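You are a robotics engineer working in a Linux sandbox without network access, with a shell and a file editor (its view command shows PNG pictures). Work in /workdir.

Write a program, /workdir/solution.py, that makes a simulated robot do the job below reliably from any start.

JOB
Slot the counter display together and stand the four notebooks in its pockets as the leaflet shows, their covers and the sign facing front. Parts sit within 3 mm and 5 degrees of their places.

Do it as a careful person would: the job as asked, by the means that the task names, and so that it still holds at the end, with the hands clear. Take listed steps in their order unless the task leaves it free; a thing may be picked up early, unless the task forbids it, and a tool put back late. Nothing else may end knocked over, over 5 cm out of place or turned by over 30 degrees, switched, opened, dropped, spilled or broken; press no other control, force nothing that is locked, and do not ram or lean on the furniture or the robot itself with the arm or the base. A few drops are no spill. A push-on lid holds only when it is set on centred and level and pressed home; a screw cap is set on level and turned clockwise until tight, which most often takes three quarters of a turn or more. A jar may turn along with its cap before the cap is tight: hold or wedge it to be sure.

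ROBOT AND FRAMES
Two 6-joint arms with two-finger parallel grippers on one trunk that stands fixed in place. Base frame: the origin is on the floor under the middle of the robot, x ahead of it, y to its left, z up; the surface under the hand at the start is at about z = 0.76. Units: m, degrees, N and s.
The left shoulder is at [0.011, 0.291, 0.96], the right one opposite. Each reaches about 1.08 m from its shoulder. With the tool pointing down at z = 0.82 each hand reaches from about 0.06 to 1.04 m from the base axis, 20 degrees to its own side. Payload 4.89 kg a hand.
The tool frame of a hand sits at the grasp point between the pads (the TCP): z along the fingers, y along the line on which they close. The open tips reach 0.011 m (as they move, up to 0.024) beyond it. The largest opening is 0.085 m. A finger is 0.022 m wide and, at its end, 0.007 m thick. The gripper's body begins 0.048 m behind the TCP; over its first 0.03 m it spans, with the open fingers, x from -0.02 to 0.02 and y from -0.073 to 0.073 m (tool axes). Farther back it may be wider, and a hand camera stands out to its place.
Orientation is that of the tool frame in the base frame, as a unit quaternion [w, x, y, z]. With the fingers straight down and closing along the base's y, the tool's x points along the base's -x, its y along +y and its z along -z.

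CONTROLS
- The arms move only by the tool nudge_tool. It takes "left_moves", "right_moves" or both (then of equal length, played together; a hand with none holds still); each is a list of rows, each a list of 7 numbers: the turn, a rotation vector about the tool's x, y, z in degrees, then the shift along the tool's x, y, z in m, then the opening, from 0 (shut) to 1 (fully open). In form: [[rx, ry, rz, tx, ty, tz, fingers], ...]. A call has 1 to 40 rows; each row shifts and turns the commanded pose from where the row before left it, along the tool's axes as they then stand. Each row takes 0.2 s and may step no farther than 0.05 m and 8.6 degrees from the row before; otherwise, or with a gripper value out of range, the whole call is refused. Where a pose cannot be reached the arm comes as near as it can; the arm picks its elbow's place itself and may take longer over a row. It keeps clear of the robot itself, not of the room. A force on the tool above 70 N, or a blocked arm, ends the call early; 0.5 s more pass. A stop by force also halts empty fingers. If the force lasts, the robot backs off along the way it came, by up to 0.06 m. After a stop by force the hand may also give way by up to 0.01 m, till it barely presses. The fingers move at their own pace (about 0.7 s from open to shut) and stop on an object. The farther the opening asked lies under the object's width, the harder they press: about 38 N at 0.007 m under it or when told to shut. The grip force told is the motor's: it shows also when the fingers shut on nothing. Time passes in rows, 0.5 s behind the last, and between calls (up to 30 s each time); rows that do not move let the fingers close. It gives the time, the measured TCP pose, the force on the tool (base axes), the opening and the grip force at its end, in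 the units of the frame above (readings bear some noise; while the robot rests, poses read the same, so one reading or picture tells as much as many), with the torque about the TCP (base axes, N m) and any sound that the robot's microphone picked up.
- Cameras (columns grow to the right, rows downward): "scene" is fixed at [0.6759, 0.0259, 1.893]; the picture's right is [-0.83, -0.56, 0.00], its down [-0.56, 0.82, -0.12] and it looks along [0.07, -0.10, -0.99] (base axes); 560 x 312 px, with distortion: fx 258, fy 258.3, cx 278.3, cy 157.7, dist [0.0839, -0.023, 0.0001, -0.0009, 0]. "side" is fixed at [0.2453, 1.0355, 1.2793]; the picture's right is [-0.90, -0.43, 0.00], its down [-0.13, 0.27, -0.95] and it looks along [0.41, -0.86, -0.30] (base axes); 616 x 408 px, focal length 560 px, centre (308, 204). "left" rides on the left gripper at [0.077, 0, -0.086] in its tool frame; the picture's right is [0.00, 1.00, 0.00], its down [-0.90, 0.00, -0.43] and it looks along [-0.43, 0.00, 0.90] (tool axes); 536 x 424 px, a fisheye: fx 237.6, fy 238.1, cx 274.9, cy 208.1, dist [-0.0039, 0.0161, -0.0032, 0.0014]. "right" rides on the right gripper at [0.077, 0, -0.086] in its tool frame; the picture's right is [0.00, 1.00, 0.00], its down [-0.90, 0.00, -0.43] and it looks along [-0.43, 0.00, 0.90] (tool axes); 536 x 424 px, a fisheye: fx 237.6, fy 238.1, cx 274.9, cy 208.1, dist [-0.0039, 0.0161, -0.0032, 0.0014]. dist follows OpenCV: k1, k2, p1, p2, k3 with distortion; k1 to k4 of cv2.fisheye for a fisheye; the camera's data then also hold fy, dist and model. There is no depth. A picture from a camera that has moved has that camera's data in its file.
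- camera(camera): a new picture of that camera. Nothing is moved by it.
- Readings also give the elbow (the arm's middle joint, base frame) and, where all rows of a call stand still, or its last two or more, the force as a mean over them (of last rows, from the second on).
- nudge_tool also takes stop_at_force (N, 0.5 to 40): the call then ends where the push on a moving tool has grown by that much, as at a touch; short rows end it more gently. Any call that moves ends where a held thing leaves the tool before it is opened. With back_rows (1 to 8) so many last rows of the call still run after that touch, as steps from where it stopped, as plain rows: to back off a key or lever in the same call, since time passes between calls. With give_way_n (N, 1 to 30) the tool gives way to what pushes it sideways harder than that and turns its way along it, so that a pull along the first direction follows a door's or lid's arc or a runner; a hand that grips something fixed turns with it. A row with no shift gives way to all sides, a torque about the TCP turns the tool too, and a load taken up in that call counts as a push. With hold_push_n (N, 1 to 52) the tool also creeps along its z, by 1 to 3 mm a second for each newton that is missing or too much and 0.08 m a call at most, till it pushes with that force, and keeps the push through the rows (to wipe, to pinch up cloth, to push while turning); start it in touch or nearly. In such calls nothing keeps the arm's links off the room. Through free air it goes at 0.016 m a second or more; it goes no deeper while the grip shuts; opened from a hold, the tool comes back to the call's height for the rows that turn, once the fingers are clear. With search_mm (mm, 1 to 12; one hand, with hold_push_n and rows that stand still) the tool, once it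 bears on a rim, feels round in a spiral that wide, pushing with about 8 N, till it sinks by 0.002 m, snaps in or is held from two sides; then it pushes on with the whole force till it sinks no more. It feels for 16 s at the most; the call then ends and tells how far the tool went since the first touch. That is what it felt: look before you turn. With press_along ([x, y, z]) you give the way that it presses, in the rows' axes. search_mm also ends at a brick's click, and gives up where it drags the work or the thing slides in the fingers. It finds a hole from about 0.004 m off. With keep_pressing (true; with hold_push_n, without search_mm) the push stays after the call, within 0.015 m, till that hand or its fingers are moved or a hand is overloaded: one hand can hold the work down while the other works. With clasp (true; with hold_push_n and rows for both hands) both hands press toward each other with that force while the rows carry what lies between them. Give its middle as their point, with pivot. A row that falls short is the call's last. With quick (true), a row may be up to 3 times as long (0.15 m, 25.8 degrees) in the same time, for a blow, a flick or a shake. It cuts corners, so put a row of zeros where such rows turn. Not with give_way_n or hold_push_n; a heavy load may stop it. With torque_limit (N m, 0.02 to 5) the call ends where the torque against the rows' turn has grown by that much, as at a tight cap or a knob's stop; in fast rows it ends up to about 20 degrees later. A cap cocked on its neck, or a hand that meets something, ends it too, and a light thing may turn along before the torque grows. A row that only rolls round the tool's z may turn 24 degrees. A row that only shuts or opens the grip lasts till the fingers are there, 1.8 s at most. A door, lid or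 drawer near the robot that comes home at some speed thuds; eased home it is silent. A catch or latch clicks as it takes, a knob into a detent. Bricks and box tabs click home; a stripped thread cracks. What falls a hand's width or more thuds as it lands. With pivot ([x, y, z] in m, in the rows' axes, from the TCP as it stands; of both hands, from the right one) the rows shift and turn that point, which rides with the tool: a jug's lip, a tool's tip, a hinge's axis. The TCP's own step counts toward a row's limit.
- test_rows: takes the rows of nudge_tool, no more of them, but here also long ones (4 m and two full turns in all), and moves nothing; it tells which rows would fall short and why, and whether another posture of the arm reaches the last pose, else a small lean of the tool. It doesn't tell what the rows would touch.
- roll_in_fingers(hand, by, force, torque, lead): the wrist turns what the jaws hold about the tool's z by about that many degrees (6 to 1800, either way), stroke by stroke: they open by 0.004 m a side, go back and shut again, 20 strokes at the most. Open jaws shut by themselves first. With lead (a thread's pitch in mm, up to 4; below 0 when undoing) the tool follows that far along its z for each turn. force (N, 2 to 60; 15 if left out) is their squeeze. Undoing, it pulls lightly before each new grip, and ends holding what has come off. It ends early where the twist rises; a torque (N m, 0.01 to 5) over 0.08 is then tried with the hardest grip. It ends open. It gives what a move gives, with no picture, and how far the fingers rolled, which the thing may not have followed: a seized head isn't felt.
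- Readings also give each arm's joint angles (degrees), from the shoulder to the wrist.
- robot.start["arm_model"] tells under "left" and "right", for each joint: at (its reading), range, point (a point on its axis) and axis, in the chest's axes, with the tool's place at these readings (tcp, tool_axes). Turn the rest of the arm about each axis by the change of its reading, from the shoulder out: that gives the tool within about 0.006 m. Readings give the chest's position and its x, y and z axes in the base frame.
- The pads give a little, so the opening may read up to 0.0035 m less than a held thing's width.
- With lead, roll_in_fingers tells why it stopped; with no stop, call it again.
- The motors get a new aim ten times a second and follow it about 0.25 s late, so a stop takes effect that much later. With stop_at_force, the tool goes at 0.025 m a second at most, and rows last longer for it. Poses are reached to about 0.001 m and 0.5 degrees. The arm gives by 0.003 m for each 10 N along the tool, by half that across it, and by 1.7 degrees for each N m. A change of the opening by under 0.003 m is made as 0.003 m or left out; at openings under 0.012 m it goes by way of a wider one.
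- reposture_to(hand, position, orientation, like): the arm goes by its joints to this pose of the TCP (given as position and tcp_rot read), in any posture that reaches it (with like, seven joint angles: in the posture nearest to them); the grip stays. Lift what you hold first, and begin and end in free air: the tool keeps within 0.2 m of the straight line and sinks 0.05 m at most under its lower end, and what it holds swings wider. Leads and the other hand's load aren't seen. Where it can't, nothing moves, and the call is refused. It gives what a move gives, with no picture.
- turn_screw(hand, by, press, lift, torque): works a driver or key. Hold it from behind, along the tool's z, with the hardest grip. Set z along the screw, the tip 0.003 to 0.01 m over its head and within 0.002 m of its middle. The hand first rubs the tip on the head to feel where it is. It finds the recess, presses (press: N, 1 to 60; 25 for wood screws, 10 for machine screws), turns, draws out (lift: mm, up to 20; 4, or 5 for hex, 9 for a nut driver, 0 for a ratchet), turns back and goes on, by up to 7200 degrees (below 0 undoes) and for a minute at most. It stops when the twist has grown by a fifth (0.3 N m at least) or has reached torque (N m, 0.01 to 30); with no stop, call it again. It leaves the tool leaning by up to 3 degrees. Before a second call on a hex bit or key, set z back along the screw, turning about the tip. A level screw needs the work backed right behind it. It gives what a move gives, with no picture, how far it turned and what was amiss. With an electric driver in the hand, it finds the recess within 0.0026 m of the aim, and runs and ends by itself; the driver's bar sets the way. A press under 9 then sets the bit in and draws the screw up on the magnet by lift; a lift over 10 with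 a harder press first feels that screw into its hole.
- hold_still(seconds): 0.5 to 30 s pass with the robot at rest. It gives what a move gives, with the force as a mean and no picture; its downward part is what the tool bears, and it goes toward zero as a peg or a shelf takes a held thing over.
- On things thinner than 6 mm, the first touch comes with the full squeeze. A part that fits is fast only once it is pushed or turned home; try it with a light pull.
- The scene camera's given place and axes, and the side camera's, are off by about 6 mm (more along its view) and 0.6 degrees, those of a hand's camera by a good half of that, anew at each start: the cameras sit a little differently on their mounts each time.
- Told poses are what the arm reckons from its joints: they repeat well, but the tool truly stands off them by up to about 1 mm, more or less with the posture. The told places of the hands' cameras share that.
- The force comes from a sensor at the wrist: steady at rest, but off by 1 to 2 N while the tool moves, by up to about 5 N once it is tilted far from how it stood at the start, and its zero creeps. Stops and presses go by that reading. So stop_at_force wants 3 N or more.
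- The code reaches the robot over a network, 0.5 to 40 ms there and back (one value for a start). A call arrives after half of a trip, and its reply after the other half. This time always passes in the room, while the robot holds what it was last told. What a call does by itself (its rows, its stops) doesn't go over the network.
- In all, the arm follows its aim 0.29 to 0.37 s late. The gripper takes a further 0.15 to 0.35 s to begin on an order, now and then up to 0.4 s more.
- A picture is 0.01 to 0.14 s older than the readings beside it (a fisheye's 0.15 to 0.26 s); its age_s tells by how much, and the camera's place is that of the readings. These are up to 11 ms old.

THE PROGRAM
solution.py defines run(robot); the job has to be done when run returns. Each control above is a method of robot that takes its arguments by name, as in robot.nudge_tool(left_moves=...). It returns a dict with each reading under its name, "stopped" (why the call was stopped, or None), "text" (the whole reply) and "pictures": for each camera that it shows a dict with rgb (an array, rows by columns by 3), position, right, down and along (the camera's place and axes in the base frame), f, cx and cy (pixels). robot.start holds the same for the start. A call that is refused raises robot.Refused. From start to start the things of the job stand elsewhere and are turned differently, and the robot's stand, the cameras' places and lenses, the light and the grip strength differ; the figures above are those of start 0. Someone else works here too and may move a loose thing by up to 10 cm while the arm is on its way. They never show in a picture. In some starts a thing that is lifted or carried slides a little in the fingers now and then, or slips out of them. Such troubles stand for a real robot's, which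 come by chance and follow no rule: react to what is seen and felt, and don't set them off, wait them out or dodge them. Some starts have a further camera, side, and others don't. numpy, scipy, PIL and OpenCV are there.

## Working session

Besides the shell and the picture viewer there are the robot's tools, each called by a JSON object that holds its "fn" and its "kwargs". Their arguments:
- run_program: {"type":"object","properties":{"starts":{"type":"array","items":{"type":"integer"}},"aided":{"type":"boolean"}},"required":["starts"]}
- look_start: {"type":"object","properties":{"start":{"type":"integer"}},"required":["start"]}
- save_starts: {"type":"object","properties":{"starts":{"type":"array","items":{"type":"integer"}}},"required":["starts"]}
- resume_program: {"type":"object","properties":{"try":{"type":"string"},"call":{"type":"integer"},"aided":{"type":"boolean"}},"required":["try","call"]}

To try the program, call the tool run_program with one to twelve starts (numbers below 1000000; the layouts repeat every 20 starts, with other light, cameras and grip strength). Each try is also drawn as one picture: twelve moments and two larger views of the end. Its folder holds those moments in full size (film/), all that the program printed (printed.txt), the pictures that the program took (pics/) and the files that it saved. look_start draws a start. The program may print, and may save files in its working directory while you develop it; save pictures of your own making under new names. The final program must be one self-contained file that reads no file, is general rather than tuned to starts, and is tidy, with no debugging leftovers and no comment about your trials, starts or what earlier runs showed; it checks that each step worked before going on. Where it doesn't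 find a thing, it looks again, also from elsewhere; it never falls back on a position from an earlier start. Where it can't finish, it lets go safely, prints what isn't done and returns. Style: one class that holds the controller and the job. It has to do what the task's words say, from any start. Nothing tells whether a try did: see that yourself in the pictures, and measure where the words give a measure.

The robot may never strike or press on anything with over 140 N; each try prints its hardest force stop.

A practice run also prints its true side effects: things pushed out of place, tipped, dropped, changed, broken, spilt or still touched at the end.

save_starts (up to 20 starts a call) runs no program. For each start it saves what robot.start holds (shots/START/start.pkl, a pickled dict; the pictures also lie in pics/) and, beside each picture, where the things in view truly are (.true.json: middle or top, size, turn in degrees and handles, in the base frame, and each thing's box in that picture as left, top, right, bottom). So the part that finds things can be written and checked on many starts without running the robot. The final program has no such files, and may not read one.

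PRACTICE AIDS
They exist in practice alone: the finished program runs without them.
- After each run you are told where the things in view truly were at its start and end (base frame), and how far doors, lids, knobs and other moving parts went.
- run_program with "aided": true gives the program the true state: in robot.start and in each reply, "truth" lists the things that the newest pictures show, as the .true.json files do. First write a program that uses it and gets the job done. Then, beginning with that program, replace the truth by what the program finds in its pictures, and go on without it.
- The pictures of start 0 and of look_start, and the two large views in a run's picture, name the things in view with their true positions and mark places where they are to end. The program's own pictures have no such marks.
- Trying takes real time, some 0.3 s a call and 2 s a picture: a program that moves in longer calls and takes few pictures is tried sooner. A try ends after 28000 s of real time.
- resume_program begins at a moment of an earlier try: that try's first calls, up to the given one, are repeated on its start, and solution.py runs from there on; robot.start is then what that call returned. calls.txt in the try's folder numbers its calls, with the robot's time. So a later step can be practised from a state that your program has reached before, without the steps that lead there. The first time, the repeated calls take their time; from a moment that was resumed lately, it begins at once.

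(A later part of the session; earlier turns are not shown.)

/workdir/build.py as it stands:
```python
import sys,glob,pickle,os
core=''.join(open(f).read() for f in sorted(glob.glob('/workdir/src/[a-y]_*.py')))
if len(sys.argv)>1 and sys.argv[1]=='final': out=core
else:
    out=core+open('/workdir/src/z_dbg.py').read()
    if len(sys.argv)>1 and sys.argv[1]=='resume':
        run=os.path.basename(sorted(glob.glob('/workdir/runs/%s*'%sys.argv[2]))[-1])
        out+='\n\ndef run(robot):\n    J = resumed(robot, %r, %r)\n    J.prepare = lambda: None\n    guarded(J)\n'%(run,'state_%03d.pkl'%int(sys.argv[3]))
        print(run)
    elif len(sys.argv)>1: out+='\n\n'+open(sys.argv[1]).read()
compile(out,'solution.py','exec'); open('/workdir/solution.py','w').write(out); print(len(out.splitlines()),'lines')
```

```bash
cd /workdir && cat src/b_robot.py
```

```text
# ---------------------------------------------------------------- the robot's body

NOWHERE = np.array([[0.0, 0.0, -9.0, 0.0]])
LEVERS = np.array([0.8, 0.7, 0.5, 0.35, 0.3, 0.15])
ARC_STEPS = 33


def finger_tip(gap):
    """How far the finger tips reach beyond the TCP at this opening."""
    return -0.033 + np.sqrt(0.0575 ** 2 - (gap / 2 - 0.0057) ** 2)


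TIP_CORNERS = lattice((-0.011, 0.011), (-0.0075, 0.0075), [finger_tip(0)])


@lru_cache(maxsize=None)
def gripper_balls(gap):
    """The hand with its camera as balls (x, y, z, radius) in the tool frame."""
    tip, pad = finger_tip(gap), gap / 2
    knuckle = np.array([pad + 0.0075, tip - 0.0445])
    hinge = knuckle + (0.018, -0.0065)
    swing = 0.8 * (1 - gap / FULL_GAP) - 0.12
    crank = np.array([0.0306 + 0.0317 * np.cos(swing), -0.0835 + 0.0317 * np.sin(swing)])
    links = [((pad + 0.0037, tip - 0.0037), (pad + 0.0037, tip - 0.034), 0.011, 0.0042),
             ((pad + 0.007, tip - 0.011), knuckle + (0.005, 0), 0.0085, 0.005),
             (knuckle, hinge, 0.0135, 0.0075),
             ((0.0132, -0.0775), knuckle, 0.0195, 0.0068),
             (hinge, crank, 0.0135, 0.0075),
             ((0.0306, -0.0835), crank, 0.0135, 0.0095)]
    balls = []
    for start, end, half_width, radius in links:
        count = int(np.linalg.norm(np.subtract(end, start)) / (1.3 * radius)) + 2
        inner = half_width - 0.8 * radius
        for y, z in np.linspace(start, end, count):
            for x in np.linspace(-inner, inner, int(2 * inner / (1.4 * radius)) + 2):
                balls += [(x, y, z, radius), (x, -y, z, radius)]
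    balls += [(0.029 * np.cos(a), 0.029 * np.sin(a), -0.071, 0.012) for a in np.arange(16) * np.pi / 8]
    balls.append((0, 0, -0.085, 0.027))
    balls += [(0, 0, z, 0.042) for z in (-0.108, -0.125, -0.15)]
    balls += [(-0.03, 0, -0.125, 0.032), (0.055, 0, -0.115, 0.015), (0.086, 0, -0.104, 0.027)]
    return np.array(balls)


def arm_geometry(model, chest):
    """Joint axes and link sizes of an arm with three parallel joints between two others."""
    used = [i for i, axis in enumerate(model["axis"]) if np.linalg.norm(axis) > 0.5]
    points = carry(chest, np.array(model["point"])[used])
    axes = unit(np.array(model["axis"])[used] @ chest[:3, :3].T)
    u, _, v = np.linalg.svd(np.array(model["tool_axes"]).T)
    tool = chest @ frame(model["tcp"], u @ v)
    normal = axes[1]
    wrist = points[5] + tool[:3, 2] * ((points[4] - points[5]) @ tool[:3, 2])
    in_plane = np.eye(3) - np.outer(normal, normal)
    upper, lower = in_plane @ (points[2] - points[1]), in_plane @ (points[3] - points[2])
    return Record(used=used, points=points, axes=axes, tool=tool, upper=upper, lower=lower,
                  at=np.array(model["at"])[used] * DEG, limits=np.array(model["range"])[used] * DEG,
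                  wrist=wrist, hand=(tool[:3, 3] - wrist) @ tool[:3, 2],
                  offset=(wrist - points[0]) @ normal, knuckle=(wrist - points[3]) @ axes[4])


def forward(arm, joints):
    """Tool poses and the links' balls for a stack of joint angles."""
    pose = np.tile(np.eye(4), (len(joints), 1, 1))
    stages = []
    for i in range(6):
        step = to_pose(np.outer(joints[:, i] - arm.at[i], np.r_[0, 0, 0, arm.axes[i]]))
        step[:, :3, 3] = arm.points[i] - step[:, :3, :3] @ arm.points[i]
        pose = pose @ step
        stages.append(pose)
    point, normal, down = arm.points, arm.axes[1], arm.tool[:3, 2]
    outward = normal * np.sign(arm.offset)
    elbow = point[1] + arm.upper
    links = [(1, point[1], elbow, 7, 0.065), (2, elbow, point[2], 2, 0.07),
             (2, point[2], point[3], 9, 0.056),
             (2, point[3] - 0.03 * outward, point[4], 5, 0.06),
             (3, point[4] - 0.025 * np.sign(arm.knuckle) * arm.axes[4], arm.wrist, 4, 0.058),
             (4, arm.wrist - 0.025 * down, arm.wrist + 0.06 * down, 3, 0.052)]
    balls = [np.concatenate([carry(stages[stage], np.linspace(a, b, count)),
                             np.full((len(joints), count, 1), radius)], 2)
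             for stage, a, b, count, radius in links]
    return pose @ arm.tool, np.concatenate(balls, 1)


def angle_about(axis, first, second):
    along = np.sum(first * axis, -1) * np.sum(second * axis, -1)
    return np.arctan2(np.sum(np.cross(first, second) * axis, -1),
                      np.sum(first * second, -1) - along)


def spun(axis, angles, vectors):
    return Rotation.from_rotvec(axis * angles[:, None]).apply(vectors)


def solve_joints(arm, poses):
    """Joint angles (in the posture of the start) for a stack of tool poses, and their ease.

    The ease is the least distance, in degrees, from a joint's limit or a singular posture;
    it is negative where the pose is out of reach."""
    axes, down = arm.axes, poses[:, :3, 2]
    wrist = poses[:, :3, 3] - arm.hand * down

    def heading(place):
        offset = place - arm.points[0]
        radius = np.linalg.norm(np.cross(offset, axes[0]), axis=-1)
        side = np.sign(np.cross(axes[0], arm.lower) @ axes[1])
        return (angle_about(axes[0], arm.wrist - arm.points[0], offset)
                - side * np.arcsin(np.clip(arm.offset / radius, -1, 1)))

    pan = heading(wrist) - heading(arm.wrist)
    wrist = spun(axes[0], -pan, wrist - arm.points[0]) + arm.points[0]
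    down, across = spun(axes[0], -pan, down), spun(axes[0], -pan, poses[:, :3, 0])
    normal, down0 = axes[1], arm.tool[:3, 2]
    swivel = unit(np.cross(normal, down)) * np.sign(np.cross(normal, down0) @ axes[4])
    reach = wrist - arm.knuckle * swivel - arm.points[1]
    reach -= np.outer(reach @ normal, normal)
    a, b = np.linalg.norm(arm.upper), np.linalg.norm(arm.lower)
    cosine = (np.sum(reach ** 2, 1) - a * a - b * b) / (2 * a * b)
    bend0 = angle_about(axes[2], arm.upper, arm.lower)
    bend = np.sign(bend0) * np.arccos(np.clip(cosine, -1, 1)) - bend0
    lift = angle_about(normal, arm.upper + spun(axes[2], bend, arm.lower), reach)
    pitch = angle_about(normal, axes[4], swivel)
    nod = (pitch - lift - bend * (axes[2] @ normal)) * (axes[3] @ normal)
    down, across = spun(normal, -pitch, down), spun(normal, -pitch, across)
    wag = angle_about(axes[4], down0, down)
    roll = angle_about(axes[5], arm.tool[:3, 0], spun(axes[4], -wag, across))
    centre = arm.limits.mean(1)
    joints = arm.at + np.stack([pan, lift, bend, nod, wag, roll], 1)
    joints = (joints - centre + np.pi) % (2 * np.pi) - np.pi + centre
    ease = np.minimum(joints - arm.limits[:, 0], arm.limits[:, 1] - joints).min(1) / DEG
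    ease = np.minimum(ease, np.arccos(np.abs(np.cos(joints[:, 4]))) / DEG - 12)
    return joints, np.where(cosine < 1, ease, -1)


def placed(poses, balls):
    """Balls carried by a pose or by a stack of poses."""
    centres = carry(poses, balls[:, :3])
    return np.concatenate([centres, np.broadcast_to(balls[:, 3:], centres.shape[:-1] + (1,))], -1)


def plate_balls(shape, radius):
    """Balls along a plate's rim, and fewer on its faces."""
    rim = shape.skin[np.abs(shape.skin[:, 1, 1]) < 0.5, 0]
    return np.insert(np.concatenate([rim[::2], shape.skin[::23, 0]]), 3, radius, 1)


def body_clearance(balls, body, far=0.06):
    """The least distance to a body, up to far, from a set of balls or from each of a stack."""
    local = carry(inverse(body.pose), balls[..., :3])
    beyond = np.maximum(body.shape.low - local, local - body.shape.high)
    near = np.maximum(np.maximum(beyond[..., 0], beyond[..., 1]), beyond[..., 2]) - balls[..., 3] < far
    room = np.full(near.shape, far)
    if near.any():
        distances = [solid_distance(block, local[near]) for block in body.shape.solids]
        room[near] = np.minimum(far, np.min(distances, 0) - balls[near][:, 3])
    return room.min(-1)


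def crossing(plate, bodies):
    """The area of a plate's middle plane that lies inside the bodies."""
    face = plate.shape.skin[plate.shape.skin[:, 1, 1] > 0.5, 0]
    face = (face + np.random.default_rng(0).uniform(-SKIN / 2, SKIN / 2, face.shape)) * (1, 0, 1)
    points = np.maximum(carry(plate.pose, face), (-np.inf, -np.inf, TABLE + 2.5 * MM))
    points = np.insert(points, 3, 0, 1)[:, None]
    return SKIN ** 2 * sum(np.sum(body_clearance(points, body) < -MM) for body in bodies)


def ball_clearance(balls, others, far=0.06):
    """The least distance to other balls, up to far, from a set of balls or from each of a stack."""
    def near(first, second):
        low, high = (second[:, :3] - second[:, 3:]).min(0), (second[:, :3] + second[:, 3:]).max(0)
        return np.maximum(low - first[..., :3], first[..., :3] - high).max(-1) - first[..., 3] < far

    room = np.full(balls.shape[:-1], far)
    others = others[near(others, balls.reshape(-1, 4))]
    close = near(balls, others) if len(others) else False
    if np.any(close):
        distances = (cdist(balls[close][:, :3], others[:, :3]) - others[:, 3]).min(1)
        room[close] = np.minimum(far, distances - balls[close][:, 3])
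    return room.min(-1)


def find_way(start, goal, samples, free_between):
    """Corners of a free way between two sets of joint angles, grown from both ends; or None."""
    trees = [[start]], [[goal]]
    for sample in samples:
        branches = [min(tree, key=lambda branch: np.linalg.norm((branch[-1] - sample) * LEVERS))
                    for tree in trees]
        linked = [free_between(branch[-1], sample) for branch in branches]
        if all(linked):
            way = branches[0] + [sample] + branches[1][::-1]
            for i in 2 * list(range(len(way) - 2, 0, -1)):
                if i < len(way) - 1 and free_between(way[i - 1], way[i + 1]):
                    del way[i]
            return way
        for tree, branch, link in zip(trees, branches, linked):
            if link:
                tree.append(branch + [sample])
    return None


def face_grasps(shape):
    """Tool poses, in a plate's frame, that pinch its faces; those on the middle of its top cost least."""
    block = shape.solids[0]
    size = block.high - block.low
    step = 6 * MM if size[0] < 0.1 else 10 * MM
    spots = lattice(around(block.high[0] + step, step), block.high[2] + 8 * MM
                    - np.arange(0, size[2] + 16 * MM, 4 * MM))
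    pad = np.insert(lattice(middles(-0.011, 0.011, 4 * MM), middles(-0.0135, 0.024, 4 * MM)), 1, 0, 1)
    palm = np.array([(x, 0, -0.056) for x in around(0.04, 0.01)]
                    + [(x, 0, -0.068) for x in around(0.036, 0.012) + 0.084])
    poses, costs = [], []
    for lean, flip in lattice(np.arange(-180, 180, 15), (0, 180)):
        tools = np.tile(turn("y", lean) @ DOWN @ turn("z", flip), (len(spots), 1, 1))
        tools[:, [0, 2], 3] = spots
        share = np.mean(solid_distance(block, carry(tools, pad)) < 0, 1)
        free = solid_distance(block, carry(tools, palm)).min(1) > 5 * MM
        entry = solid_distance(block, carry(tools, np.array([[0, 0, -0.012]])))[:, 0] > -8 * MM
        cost = 3 * np.maximum(0, 0.65 - share) + 0.5 * (abs(lean) * DEG + np.abs(spots[:, 0]) / block.high[0])
        keep = free & entry & (share > 0.33)
        poses.append(tools[keep])
        costs.append(cost[keep])
    return Record(poses=np.concatenate(poses), costs=np.concatenate(costs), width=size[1],
                  opening=size[1] + FINGER_ROOM, sink=0.0)


def edge_grasps(shape):
    """Tool poses that bring the open finger tips to a face of a plate, beside two opposite edges.

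    From there they sink past the edges. Only a cheek's tab and a low enough panel fit between them."""
    if shape.high[0] < 0.046 + CELL:
        width, across, spots = 0.05, 0, [(0, 0, z * MM) for z in (9, 6, 3)]
    else:
        width, across = shape.high[2], 90
        spots = [(x * MM, 0, width / 2) for x in (-80, -60, -40, 40, 60, 80) if width < FULL_GAP - 4 * MM]
    opening, poses, costs = min(FULL_GAP, width + FINGER_ROOM), [], []
    pads = lattice(around(0.011, MM), (-opening / 2, opening / 2), np.arange(-6, 1) * MM)
    for spot, face, flip, lean in product(spots, (-90, 90), (-90, 90), around(30, 10)):
        tool = turn("y", across) @ turn("x", face) @ turn("z", flip) @ turn("y", lean)
        points = carry(tool, pads)
        depths = points[:, 1] * np.sign(tool[1, 2])
        beside = points[depths > depths.max() - 2 * shape.high[1]]
        place = spot - beside.mean(0) * (1, 0, 1)
        if solid_distance(shape.solids[0], (beside + place) * (1, 0, 1)).min() > 1.5 * MM:
            place[1] = -np.sign(tool[1, 2]) * (depths.max() + shape.high[1])
            poses.append(frame(place) @ tool @ shift(z=-finger_tip(opening)))
            costs.append(abs(lean) / 30 + 30 * (spots[0][2] - spot[2]))
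    return Record(poses=np.reshape(poses, (-1, 4, 4)), costs=np.array(costs), width=width,
                  opening=opening, sink=8 * MM)


@lru_cache(maxsize=None)
def tip_poses(lean, tilt, yaw, toward):
    """A shut hand that leans ever more away from a thing which lies along x, before (1) or behind (-1) it.

    The tip's corner nearest to the thing is at the origin; with the thing before it, the hand is
    raised till its lowest corner is level with the origin. A tilt to the side adds to the reach;
    there are no poses if it lifts the nearest corner too high to meet a thin edge."""
    poses = []
    for share in np.linspace(0, 1, ARC_STEPS):
        angle = -lean * share ** 2 if toward > 0 else 4 + lean * share
        tool = turn("y", angle) @ turn("x", tilt) @ turn("z", yaw) @ DOWN
        corners = carry(tool, TIP_CORNERS)
        x, _, z = corners[np.argmax(corners @ (toward, 0, -0.01))]
        if not poses and z - corners[:, 2].min() > 2.5 * MM:
            return None
        poses.append(shift(-x, -corners[:, 1].mean(), -(corners[:, 2].min() if toward > 0 else z)) @ tool)
    return np.array(poses)
```

```bash
cd /workdir && cat src/c_vis.py
```

```text
# ---------------------------------------------------------------- pictures

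def project(lens, points):
    """Pixels of points given in the axes of a fisheye camera."""
    radius = np.hypot(points[..., 0], points[..., 1]) + 1e-12
    angle = np.arctan2(radius, points[..., 2])
    square, k = angle * angle, lens["dist"]
    scale = angle * (1 + square * (k[0] + square * (k[1] + square * (k[2] + square * k[3])))) / radius
    return np.stack([lens["f"] * points[..., 0] * scale + lens["cx"],
                     lens["fy"] * points[..., 1] * scale + lens["cy"]], -1)


def in_picture(lens, pixels):
    rows, columns = lens["rgb"].shape[:2]
    x, y = pixels[..., 0], pixels[..., 1]
    return ((x > 4) & (x < columns - 5) & (y > 4) & (y < rows - 5)
            & (np.hypot(x - lens["cx"], y - lens["cy"]) < 1.07 * lens["f"]))


def hidden(eye, points, bodies, balls):
    """Which points the bodies or the balls hide from the eye."""
    covered = np.zeros(len(points), bool)
    for body in bodies:
        local = inverse(body.pose)
        start = carry(local, eye)
        rays = carry(local, points) - start
        rays[np.abs(rays) < 1e-9] = 1e-9
        for block in body.shape.solids:
            near, far = (block.low + CELL - start) / rays, (block.high - CELL - start) / rays
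            enter = np.maximum(np.minimum(near, far).max(1), 0)
            leave = np.minimum(np.maximum(near, far).min(1), 1)
            hit = np.nonzero(enter < leave)[0]
            if block.field is not None and len(hit):
                along = enter[hit, None] + (leave - enter)[hit, None] * np.linspace(0, 1, 24)
                depth = outline_distance(block, start[0] + along * rays[hit, :1],
                                         start[2] + along * rays[hit, 2:])
                hit = hit[(depth < -1.5 * CELL).any(1)]
            covered[hit] = True
    centres, radii = balls[:, :3] - eye, balls[:, 3]
    square = np.sum(centres ** 2, 1) - radii ** 2
    centres, square = centres[square > 0], square[square > 0]
    free = np.nonzero(~covered)[0]
    lengths = np.linalg.norm(points[free] - eye, axis=1)
    along = unit(points[free] - eye) @ centres.T
    covered[free] = ((along > np.sqrt(square)) & (along < lengths[:, None])).any(1)
    return covered


# Hue (degrees) and saturation ranges after white balance.
TINTS = {"wood": (33, 15, 0.26, 0.68), "orange": (30, 14, 0.68, 1.1), "blue": (229, 20, 0.24, 1.1),
         "green": (126, 30, 0.24, 1.1), "purple": (317, 18, 0.32, 1.1), "red": (355, 14, 0.45, 1.1),
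         "white": (0, 200, -0.1, 0.23)}
BINS = 8
GAMMA = 1.3


def warmth(balanced, pale):
    """How clearly each pixel is warmer than the pale pixels far around it, from 0 to 1."""
    red, green, blue = cv2.split(cv2.GaussianBlur(balanced, (0, 0), 1.3))
    level = np.clip(128 + 1000 * (red - blue) / (green + 0.01), 0, 255)
    neutral = 255 * (np.indices(pale[::8, ::8].shape).sum(0) % 2)
    usual = cv2.medianBlur(np.where(pale[::8, ::8], level[::8, ::8], neutral).astype(np.uint8), 27)
    return np.clip((level - cv2.resize(np.clip(usual, 90, 145), level.shape[::-1]) - 13) / 20, 0, 1)


def tint_maps(rgb):
    """How well each pixel matches each of the kit's colours."""
    smooth = cv2.GaussianBlur(rgb.astype(np.float32), (0, 0), 0.6)
    _, saturation, value = cv2.split(cv2.cvtColor(smooth, cv2.COLOR_RGB2HSV))
    pale = (saturation < 0.25) & (value < 248)
    pale &= value >= 0.7 * np.percentile(value[pale], 95)
    white = np.median(smooth[pale], 0)
    hue, saturation, value = cv2.split(cv2.cvtColor(smooth / white, cv2.COLOR_RGB2HSV))
    maps = {}
    for name, (centre, width, least, most) in TINTS.items():
        off = np.abs((hue - centre + 180) % 360 - 180)
        floor = 0.35 if least < 0 else 0.12
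        terms = ((width - off) / 6, (saturation - least) / 0.08, (most - saturation) / 0.08,
                 (value - floor) / 0.1)
        maps[name] = np.prod([np.clip(0.5 + term, 0, 1) for term in terms], 0)
    maps["cream"] = maps["white"] * warmth(smooth / white, maps["white"] > 0.8)
    maps["any"] = np.full_like(value, 0.5)
    return maps


def ridge_maps(rgb):
    """Edge strength from 0 to 1 for each direction: sharp, and widened for coarse searches."""
    smooth = cv2.GaussianBlur(rgb.astype(np.float32), (0, 0), 0.7)
    gx, gy = (cv2.Sobel(smooth, cv2.CV_32F, *order) / 8 for order in ((1, 0), (0, 1)))
    total = np.sqrt(np.sum(gx * gx + gy * gy, 2)) + 1e-6
    sharp = []
    for angle in np.arange(BINS) * np.pi / BINS:
        across = np.linalg.norm(gx * np.float32(np.cos(angle)) + gy * np.float32(np.sin(angle)), axis=2)
        sharp.append(total ** 2 / (total ** 2 + 60) * (across / total) ** 6)
    wide = [cv2.GaussianBlur(cv2.dilate(layer, np.ones((3, 3))), (0, 0), 1.5) for layer in sharp]
    return np.stack(sharp), np.stack(wide)


def camera_pose(picture):
    u, _, v = np.linalg.svd(np.array([picture[key] for key in ("right", "down", "along")]).T)
    return frame(picture["position"], u @ v)


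def make_view(picture, mount, balls):
    tints = tint_maps(picture["rgb"])
    stacks = [np.stack(list(tints.values())), *ridge_maps(picture["rgb"])]
    colours, *ridges = ((255 * stack + 0.5).astype(np.uint8) for stack in stacks)
    return Record(lens=picture, told=camera_pose(picture), mount=mount, slack=np.eye(4), balls=balls,
                  image=picture["rgb"].astype(np.float32), names=list(tints), tints=colours, ridges=ridges)


def eye_of(view):
    return view.told @ view.mount.pose @ view.slack


def family(body, bodies):
    return [body] + [other for other in bodies if other.on is body]


def relocate(body, pose, bodies):
    """Put a body, with all that stands on it, at a pose."""
    change = pose @ inverse(body.pose)
    for member in family(body, bodies):
        member.pose = change @ member.pose


def seen_edges(view, body, bodies, limit=None):
    """Visible edge samples of a body: points, pixels, normals in the picture, and weights."""
    edges = body.shape.edges
    edges = edges[::1 + len(edges) // limit] if limit else edges
    eye = eye_of(view)
    points = carry(body.pose, edges[:, 0])
    way, first, second = (edges[:, i] @ body.pose[:3, :3].T for i in (1, 2, 3))
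    toward = unit(eye[:3, 3] - points)
    facing = np.stack([np.sum(first * toward, 1), np.sum(second * toward, 1)])
    outline = facing.min(0) < 0
    pixels = project(view.lens, carry(inverse(eye), points))
    along = project(view.lens, carry(inverse(eye), points + MM * way)) - pixels
    length = np.linalg.norm(along, axis=1)
    distinct = facing[1] > -0.3 if body.shape.two_tone else outline | (facing.min(0) > 0.35)
    keep = (facing.max(0) > 0) & distinct & (length > 0.2) & in_picture(view.lens, pixels)
    keep[keep] = ~hidden(eye[:3, 3], points[keep], bodies, view.balls)
    normals = unit(along)[:, ::-1] * (1, -1)
    weights = np.where(outline | body.shape.two_tone, 1.0, 0.5) * np.minimum(length, 1.5)
    return points[keep], pixels[keep], normals[keep], weights[keep]


def vagueness(view, body, bodies):
    """How uncertain a view would leave the place of a plate's foot within its plane (mm a pixel)."""
    points, pixels, normals, weights = seen_edges(view, body, bodies)
    steps = np.diag(spread(1, 1))[[0, 2, 4]]
    changes = inverse(eye_of(view)) @ body.pose @ to_pose(steps) @ inverse(body.pose)
    slopes = np.sum((project(view.lens, carry(changes, points)) - pixels) * normals, 2)
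    return np.sqrt(np.trace(inverse((slopes * weights) @ slopes.T + 0.1 * np.eye(3))))


def seen_skin(view, body, bodies, limit):
    """Visible samples of a body's faces, with their colours and how squarely they show."""
    eye = eye_of(view)
    points = carry(body.pose, body.shape.skin[:, 0])
    normals = body.shape.skin[:, 1] @ body.pose[:3, :3].T
    facing = np.sum(normals * unit(eye[:3, 3] - points), 1)
    keep = np.nonzero((facing > 0.05) & ((points[:, 2] > TABLE + 3 * MM) | (normals[:, 2] > 0.7)))[0]
    stride = max(1.0, len(keep) / limit)
    keep = np.random.default_rng(0).permutation(keep)[:limit]
    keep = keep[~hidden(eye[:3, 3], points[keep], bodies, view.balls)]
    keep = keep[in_picture(view.lens, project(view.lens, carry(inverse(eye), points[keep])))]
    return points[keep], body.shape.colours[keep], facing[keep] * stride


def look_up(view, maps, layers, points, changes):
    """Values of the maps, from 0 to 1, at points, for each change of their pose."""
    pixels = project(view.lens, carry(inverse(eye_of(view)) @ changes, points))
    column = np.clip(pixels[..., 0] + 0.5, 0, maps.shape[2] - 1).astype(int)
    row = np.clip(pixels[..., 1] + 0.5, 0, maps.shape[1] - 1).astype(int)
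    return maps[layers, row, column] / 255


def agreement(views, members, bodies, changes, coarse=False):
    """How well colours and edges match, from 0 to 1, if the members are moved by each change."""
    sums = np.zeros((2, len(changes)))
    totals = np.full((2, 1), 1e-6)
    limit = (500 if coarse else 1600) // len(members)
    for view in views:
        for body in members:
            points, colours, weights = seen_skin(view, body, bodies, limit // 2)
            layers = np.array([view.names.index(colour) for colour in colours], int)
            sums[0] += look_up(view, view.tints, layers, points, changes) @ weights
            totals[0] += weights.sum()
            points, _, normals, weights = seen_edges(view, body, bodies, limit)
            weights = weights * (1 + len(body.shape.edges) // limit)
            layers = np.round(np.arctan2(normals[:, 1], normals[:, 0]) / np.pi * BINS).astype(int)
            sums[1] += look_up(view, view.ridges[coarse], layers % BINS, points, changes) @ weights
            totals[1] += weights.sum()
    return sums / (totals + 10)


def search(views, body, bodies, steps, pivot=np.eye(4), coarse=False):
    """Move a body by the best of the steps (about a pivot in its frame); give the score."""
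    centre = body.pose @ pivot
    changes = centre @ to_pose(steps) @ inverse(centre)
    scores = agreement(views, family(body, bodies), bodies, changes, coarse).mean(0)
    relocate(body, changes[scores.argmax()] @ body.pose, bodies)
    return scores.max()


def match_edges(view, body, bodies, reach):
    """Edge samples of a body with the places where the picture shows them."""
    points, pixels, normals, weights = seen_edges(view, body, bodies)
    if not len(points):
        return points, pixels, normals, weights, 0.0
    offsets = around(reach + 1, 0.25)
    lines = pixels[:, None] + offsets[:, None] * normals[:, None]
    profile = 0
    for aside in (-1, 0, 1):
        where = (lines + aside * normals[:, None, ::-1] * (1, -1)).astype(np.float32)
        profile = profile + cv2.remap(view.image, where[..., 0], where[..., 1], cv2.INTER_CUBIC) / 3
    profile = 255 * (np.maximum(profile, 0) / 255) ** GAMMA
    slope = np.linalg.norm(profile[:, 4:] - profile[:, :-4], axis=2)
    offsets = offsets[2:-2]
    peaks = (slope[:, 1:-1] >= slope[:, :-2]) & (slope[:, 1:-1] > slope[:, 2:])
    merit = peaks * np.sqrt(slope[:, 1:-1]) * np.exp(-(offsets[1:-1] / reach) ** 2)
    best, rows = merit.argmax(1) + 1, np.arange(len(points))
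    before, peak, after = (slope[rows, best + k] for k in (-1, 0, 1))
    found = offsets[best] + 0.125 * (before - after) / np.minimum(before - 2 * peak + after, -1e-6)
    strength = (merit.max(1) > 0) * peak ** 2 / (peak ** 2 + 100)
    return points, pixels + found[:, None] * normals, normals, weights * strength, weights.sum()


def refine(views, measured, bodies, free, reaches=(3, 2, 1.5, 1.5)):
    """Fit poses to the edges of the measured bodies.

    free lists (thing, spread, expected pose): a thing is a body (its pose is relative to what
    it stands on), a view (its camera's slack) or a camera mount. Each measured body is given
    its support, the share of its visible edges that the pictures bear out."""
    column = {id(thing): 6 * i for i, (thing, _, _) in enumerate(free)}
    size = 6 * len(free)

    def rigid(gradient, points, pose):
        local, gradient = carry(inverse(pose), points), gradient @ pose[:3, :3]
        return np.hstack([gradient, np.cross(local, gradient)])

    def present(thing):
        if hasattr(thing, "slack"):
            return thing.slack
        return thing.pose if thing.on is None else inverse(thing.on.pose) @ thing.pose

    for reach in reaches:
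        matches = []
        for view in views:
            for body in measured:
                points, *rest = match_edges(view, body, bodies, reach)
                matches.append((view, body, carry(inverse(body.pose), points), *rest))
        for _ in range(3):
            normal, pull = np.zeros((size, size)), np.zeros(size)
            tally = {id(body): np.zeros(2) for body in measured}
            for view, body, local, found, normals, weights, total in matches:
                eye, points = eye_of(view), carry(body.pose, local)
                probes = carry(inverse(eye), points + 1e-5 * np.eye(4, 3, -1)[:, None])
                misses = np.sum((project(view.lens, probes) - found) * normals, 2)
                miss, gradient = misses[0], (misses[1:] - misses[0]).T / 1e-5
                jacobian = np.zeros((len(points), size))
                for thing, sign in ((body, 1), (body.on, 1), (view, -1), (view.mount, -1)):
                    if id(thing) in column:
                        at = column[id(thing)]
                        jacobian[:, at:at + 6] = sign * rigid(gradient, points,
                                                              thing.pose if sign > 0 else eye)
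                trust = weights / (1 + (miss / (0.3 * reach)) ** 2)
                normal += jacobian.T @ (jacobian * trust[:, None])
                pull -= jacobian.T @ (miss * trust)
                tally[id(body)] += weights @ (np.abs(miss) < 0.8), total
            for thing, sigma, expected in free:
                at = slice(column[id(thing)], column[id(thing)] + 6)
                normal[at, at] += np.diag(1 / sigma ** 2)
                pull[at] -= to_step(inverse(expected) @ present(thing)) / sigma ** 2
            for (thing, _, _), step in zip(free, np.linalg.solve(normal, pull).reshape(-1, 6)):
                if hasattr(thing, "slack"):
                    thing.slack = thing.slack @ to_pose(step)
                else:
                    relocate(thing, thing.pose @ to_pose(step), bodies)
    for body in measured:
        body.support = tally[id(body)][0] / (tally[id(body)][1] + 10)


FLAT_PLAY = spread((5, 1e-3, 5), (1e-3, 5, 1e-3))
FREE_PLAY = spread((5, 3, 5), (3, 5, 3))


def slides(aside, down, step, angle, angle_step):
    """Steps (mm, degrees) by which a held plate may have slid and turned in its plane."""
    return lattice(around(aside, step) * MM, [0], np.arange(-down, aside + 1, step) * MM,
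                   [0], around(angle, angle_step) * DEG, [0])


def leans(angle):
    """Steps by which a standing plate may lean out of its plane."""
    return lattice([0], [0], [0], around(angle, 0.3) * DEG, [0], [0])


SLIDES = ([], [slides(8, 40, 2, 6, 2), slides(3, 3, 1, 2, 0.5)],
          [slides(16, 40, 4, 28, 2), slides(4, 4, 1, 2, 0.5)],
          [slides(12, 36, 6, 120, 3), slides(6, 6, 1.5, 3, 0.5)])


def jitter(chance, play, count):
    """Random steps, each along some of the six freedoms."""
    return chance.normal(0, play, (count, 6)) * (chance.random((count, 6)) < 0.6)


def table_room(base, points):
    """How far a set of points, or each of a stack, is inside the working space round the base."""
    x, y, _ = np.moveaxis(carry(inverse(base.pose), points), -1, 0)
    return np.minimum(np.minimum(x + 0.42, 0.3 - x), 0.5 - np.abs(y)).min(-1)


def evidence(views, part, bodies, points):
    """How the views speak for (up to 1) or against a stray part at each point.

    Its colour tells little where a known body that has it as well lies behind the point,
    or the room beyond the working space."""
    alike = [Record(pose=body.pose, shape=Record(solids=[block])) for body in bodies
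             for block in body.shape.solids if block.colour in (part.colour, "cream")]
    total, count = np.zeros(len(points)), np.zeros(len(points))
    for view in views:
        eye = eye_of(view)
        layer = view.names.index("cream" if part.colour == "white" else part.colour)
        tint = look_up(view, view.tints, layer, points, STILL)[0]
        seen = in_picture(view.lens, project(view.lens, carry(inverse(eye), points)))
        seen[seen] = ~hidden(eye[:3, 3], points[seen], bodies, view.balls)
        tinted = seen & (tint > 0.2)
        rays = points - eye[:3, 3]
        ends = eye[:3, 3] + rays * (TABLE - eye[2, 3]) / np.minimum(rays[:, 2:], -MM)
        backed = table_room(part.home.on, ends[:, None]) < 0
        for aside in np.r_[np.eye(2), -np.eye(2)] @ eye[:3, :2].T * 3 * MM:
            backed[tinted] |= hidden(eye[:3, 3], 4 * (points[tinted] + aside) - 3 * eye[:3, 3], alike, NOWHERE)
        total += seen * (np.where(backed, 0.15, 1) * tint - (1 - tint))
        count += seen
    inside = np.min([body_clearance(np.insert(points, 3, 0, 1)[:, None], body) for body in bodies], 0) < -MM
    return np.where(inside, -1, total / np.maximum(count, 2.5))


def likely_poses(views, part, bodies, spot):
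    """Distinct poses near a spot on the table in which a part fills what shows in its colour.

    Gives the pose and its play: for poses flat on the table, free ones, and those in the part's last plane."""
    step, size = 7 * MM, np.array([87, 87, 42])
    corner = spot + (-0.3, -0.3, part.thickness / 2 - step)
    cells = lattice(*map(np.arange, size))
    inner = np.all((cells > 0) & (cells < size - 1), 1)
    points = corner + step * cells
    volume = np.full(len(cells), -1.0)
    for some in np.array_split(np.nonzero(inner)[0], 40):
        volume[some] = evidence(views, part, bodies, points[some])
    chance = np.random.default_rng(0)
    middle = part.middle[:3, 3]
    plate = chance.permutation(part.shape.skin[part.shape.skin[:, 1, 1] > 0.5, 0])[:120] * (1, 0, 1) - middle

    def rate(poses):
        index = np.clip(np.rint((carry(poses, plate) - corner) / step), 0, size - 1).astype(int)
        return volume.reshape(size)[tuple(np.moveaxis(index, -1, 0))].mean(1)

    def scattered(number, flat):
        odds = (np.maximum(volume, 0) ** 2 + 1e-12) * ((cells[:, 2] == 1) | (not flat))
        yaws, spins, slopes, faces = chance.uniform(-1, 1, (4, number))
        slopes = np.where(faces > 0, 1, -1) * (np.pi / 2 if flat else np.arcsin(np.abs(slopes) ** 0.5))
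        turns = Rotation.from_euler("ZXY", np.c_[np.pi * yaws, slopes, np.pi * spins]).as_rotvec()
        return to_pose(np.c_[points[chance.choice(len(points), number, p=odds / odds.sum())], turns])

    def improved(poses, play, count):
        scores = rate(poses)
        for scale in np.geomspace(6, 0.5, 80):
            trials = poses @ to_pose(jitter(chance, scale * play, len(poses)))
            ratings = rate(trials)
            poses = np.where((ratings > scores)[:, None, None], trials, poses)
            best = np.argsort(-np.maximum(ratings, scores))[:int(0.97 * len(poses))]
            poses, scores = poses[best], np.maximum(ratings, scores)[best]
        while len(poses) and count:
            yield poses[0] @ frame(-middle)
            distinct = np.linalg.norm(carry(poses, plate) - carry(poses[0], plate), axis=2).max(1) > 0.025
            poses, count = poses[distinct], count - 1

    yield from ((pose, FLAT_PLAY) for pose in improved(scattered(2000, True), FLAT_PLAY, 4))
    yield from ((pose, FREE_PLAY) for pose in improved(scattered(6000, False), FREE_PLAY, 8))
    rolled = part.pose @ part.middle @ to_pose(chance.uniform(-1, 1, (3000, 6)) * (0.3, 0, 0.3, 0, np.pi, 0))
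    yield from ((pose, FREE_PLAY) for pose in improved(rolled, FLAT_PLAY, 3))


def outlined_poses(views, part, spot):
    """Distinct poses, flat on the table near a spot, in which the views show a part's outline."""
    step, size, border = 2 * MM, 300, 85
    line = step * (np.arange(size + 2 * border) - size / 2 - border)
    plane = spot + lattice(line, line, [part.thickness]).reshape(len(line), len(line), 3)
    pixels = [project(view.lens, carry(inverse(eye_of(view)), plane)).astype(np.float32) for view in views]
    ridges = np.median([ridge_maps(cv2.remap(view.image, where, None, cv2.INTER_LINEAR))[1]
                        for view, where in zip(views, pixels)], 0)
    ridges -= [cv2.blur(layer, (21, 21)) for layer in ridges]
    outline, scores = part.shape.edges[part.shape.edges[:, 3, 1] > 0.5][::2], []
    poses = [turn("z", yaw) @ turn("x", 90) @ inverse(part.middle) for yaw in range(0, 360, 3)]
    for pose in poses:
        cells = np.rint(carry(pose, outline[:, 0]) / step).astype(int) + border
        ways = outline[:, 1] @ pose[:3, :3].T
        layers = np.round(np.arctan2(-ways[:, 1], ways[:, 0]) / np.pi * BINS).astype(int) % BINS
        scores.append(sum(ridges[layer, x:x + size, y:y + size] for layer, (x, y, _) in zip(layers, cells)))
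    scores = np.array(scores)
    for _ in range(3):
        index, x, y = np.unravel_index(scores.argmax(), scores.shape)
        yield frame(plane[x + border, y + border] - part.thickness / 2 * UP) @ poses[index], FLAT_PLAY
        scores[:, max(0, x - 12):x + 12, max(0, y - 12):y + 12] = 0


def print_match(views, part, bodies):
    """How the views speak for or against the pale marks that are printed on a part's faces."""
    total = 0.0
    for view, strips in product(views, part.shape.prints):
        eye, points = eye_of(view), carry(part.pose, strips.reshape(-1, 3))
        facing = np.sign(strips[0, 0, 1]) * unit(eye[:3, 3] - points.mean(0)) @ part.pose[:3, 1]
        seen = in_picture(view.lens, project(view.lens, carry(inverse(eye), points)))
        seen &= ~hidden(eye[:3, 3], points, bodies, view.balls)
        middle, *sides = np.log(0.03 + look_up(view, view.image.mean(2)[None], 0, points, STILL)).reshape(3, -1)
        paler = np.clip((middle - np.max(sides, 0)) / 0.2, 0, 1)
        total += max(0.0, facing) * np.mean(seen.reshape(3, -1).all(0) * (paler - 0.15))
    return total / len(views)
```

```bash
cd /workdir && cp -r src src_064 && python3 build.py final && awk 'length>120' solution.py | wc -l && (python3 -m pyflakes solution.py 2>&1 | head) ; grep -n "open(\|pickle\|truth\|import os" solution.py
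```

```text
2429 lines
0
python3.13: No module named pyflakes
```

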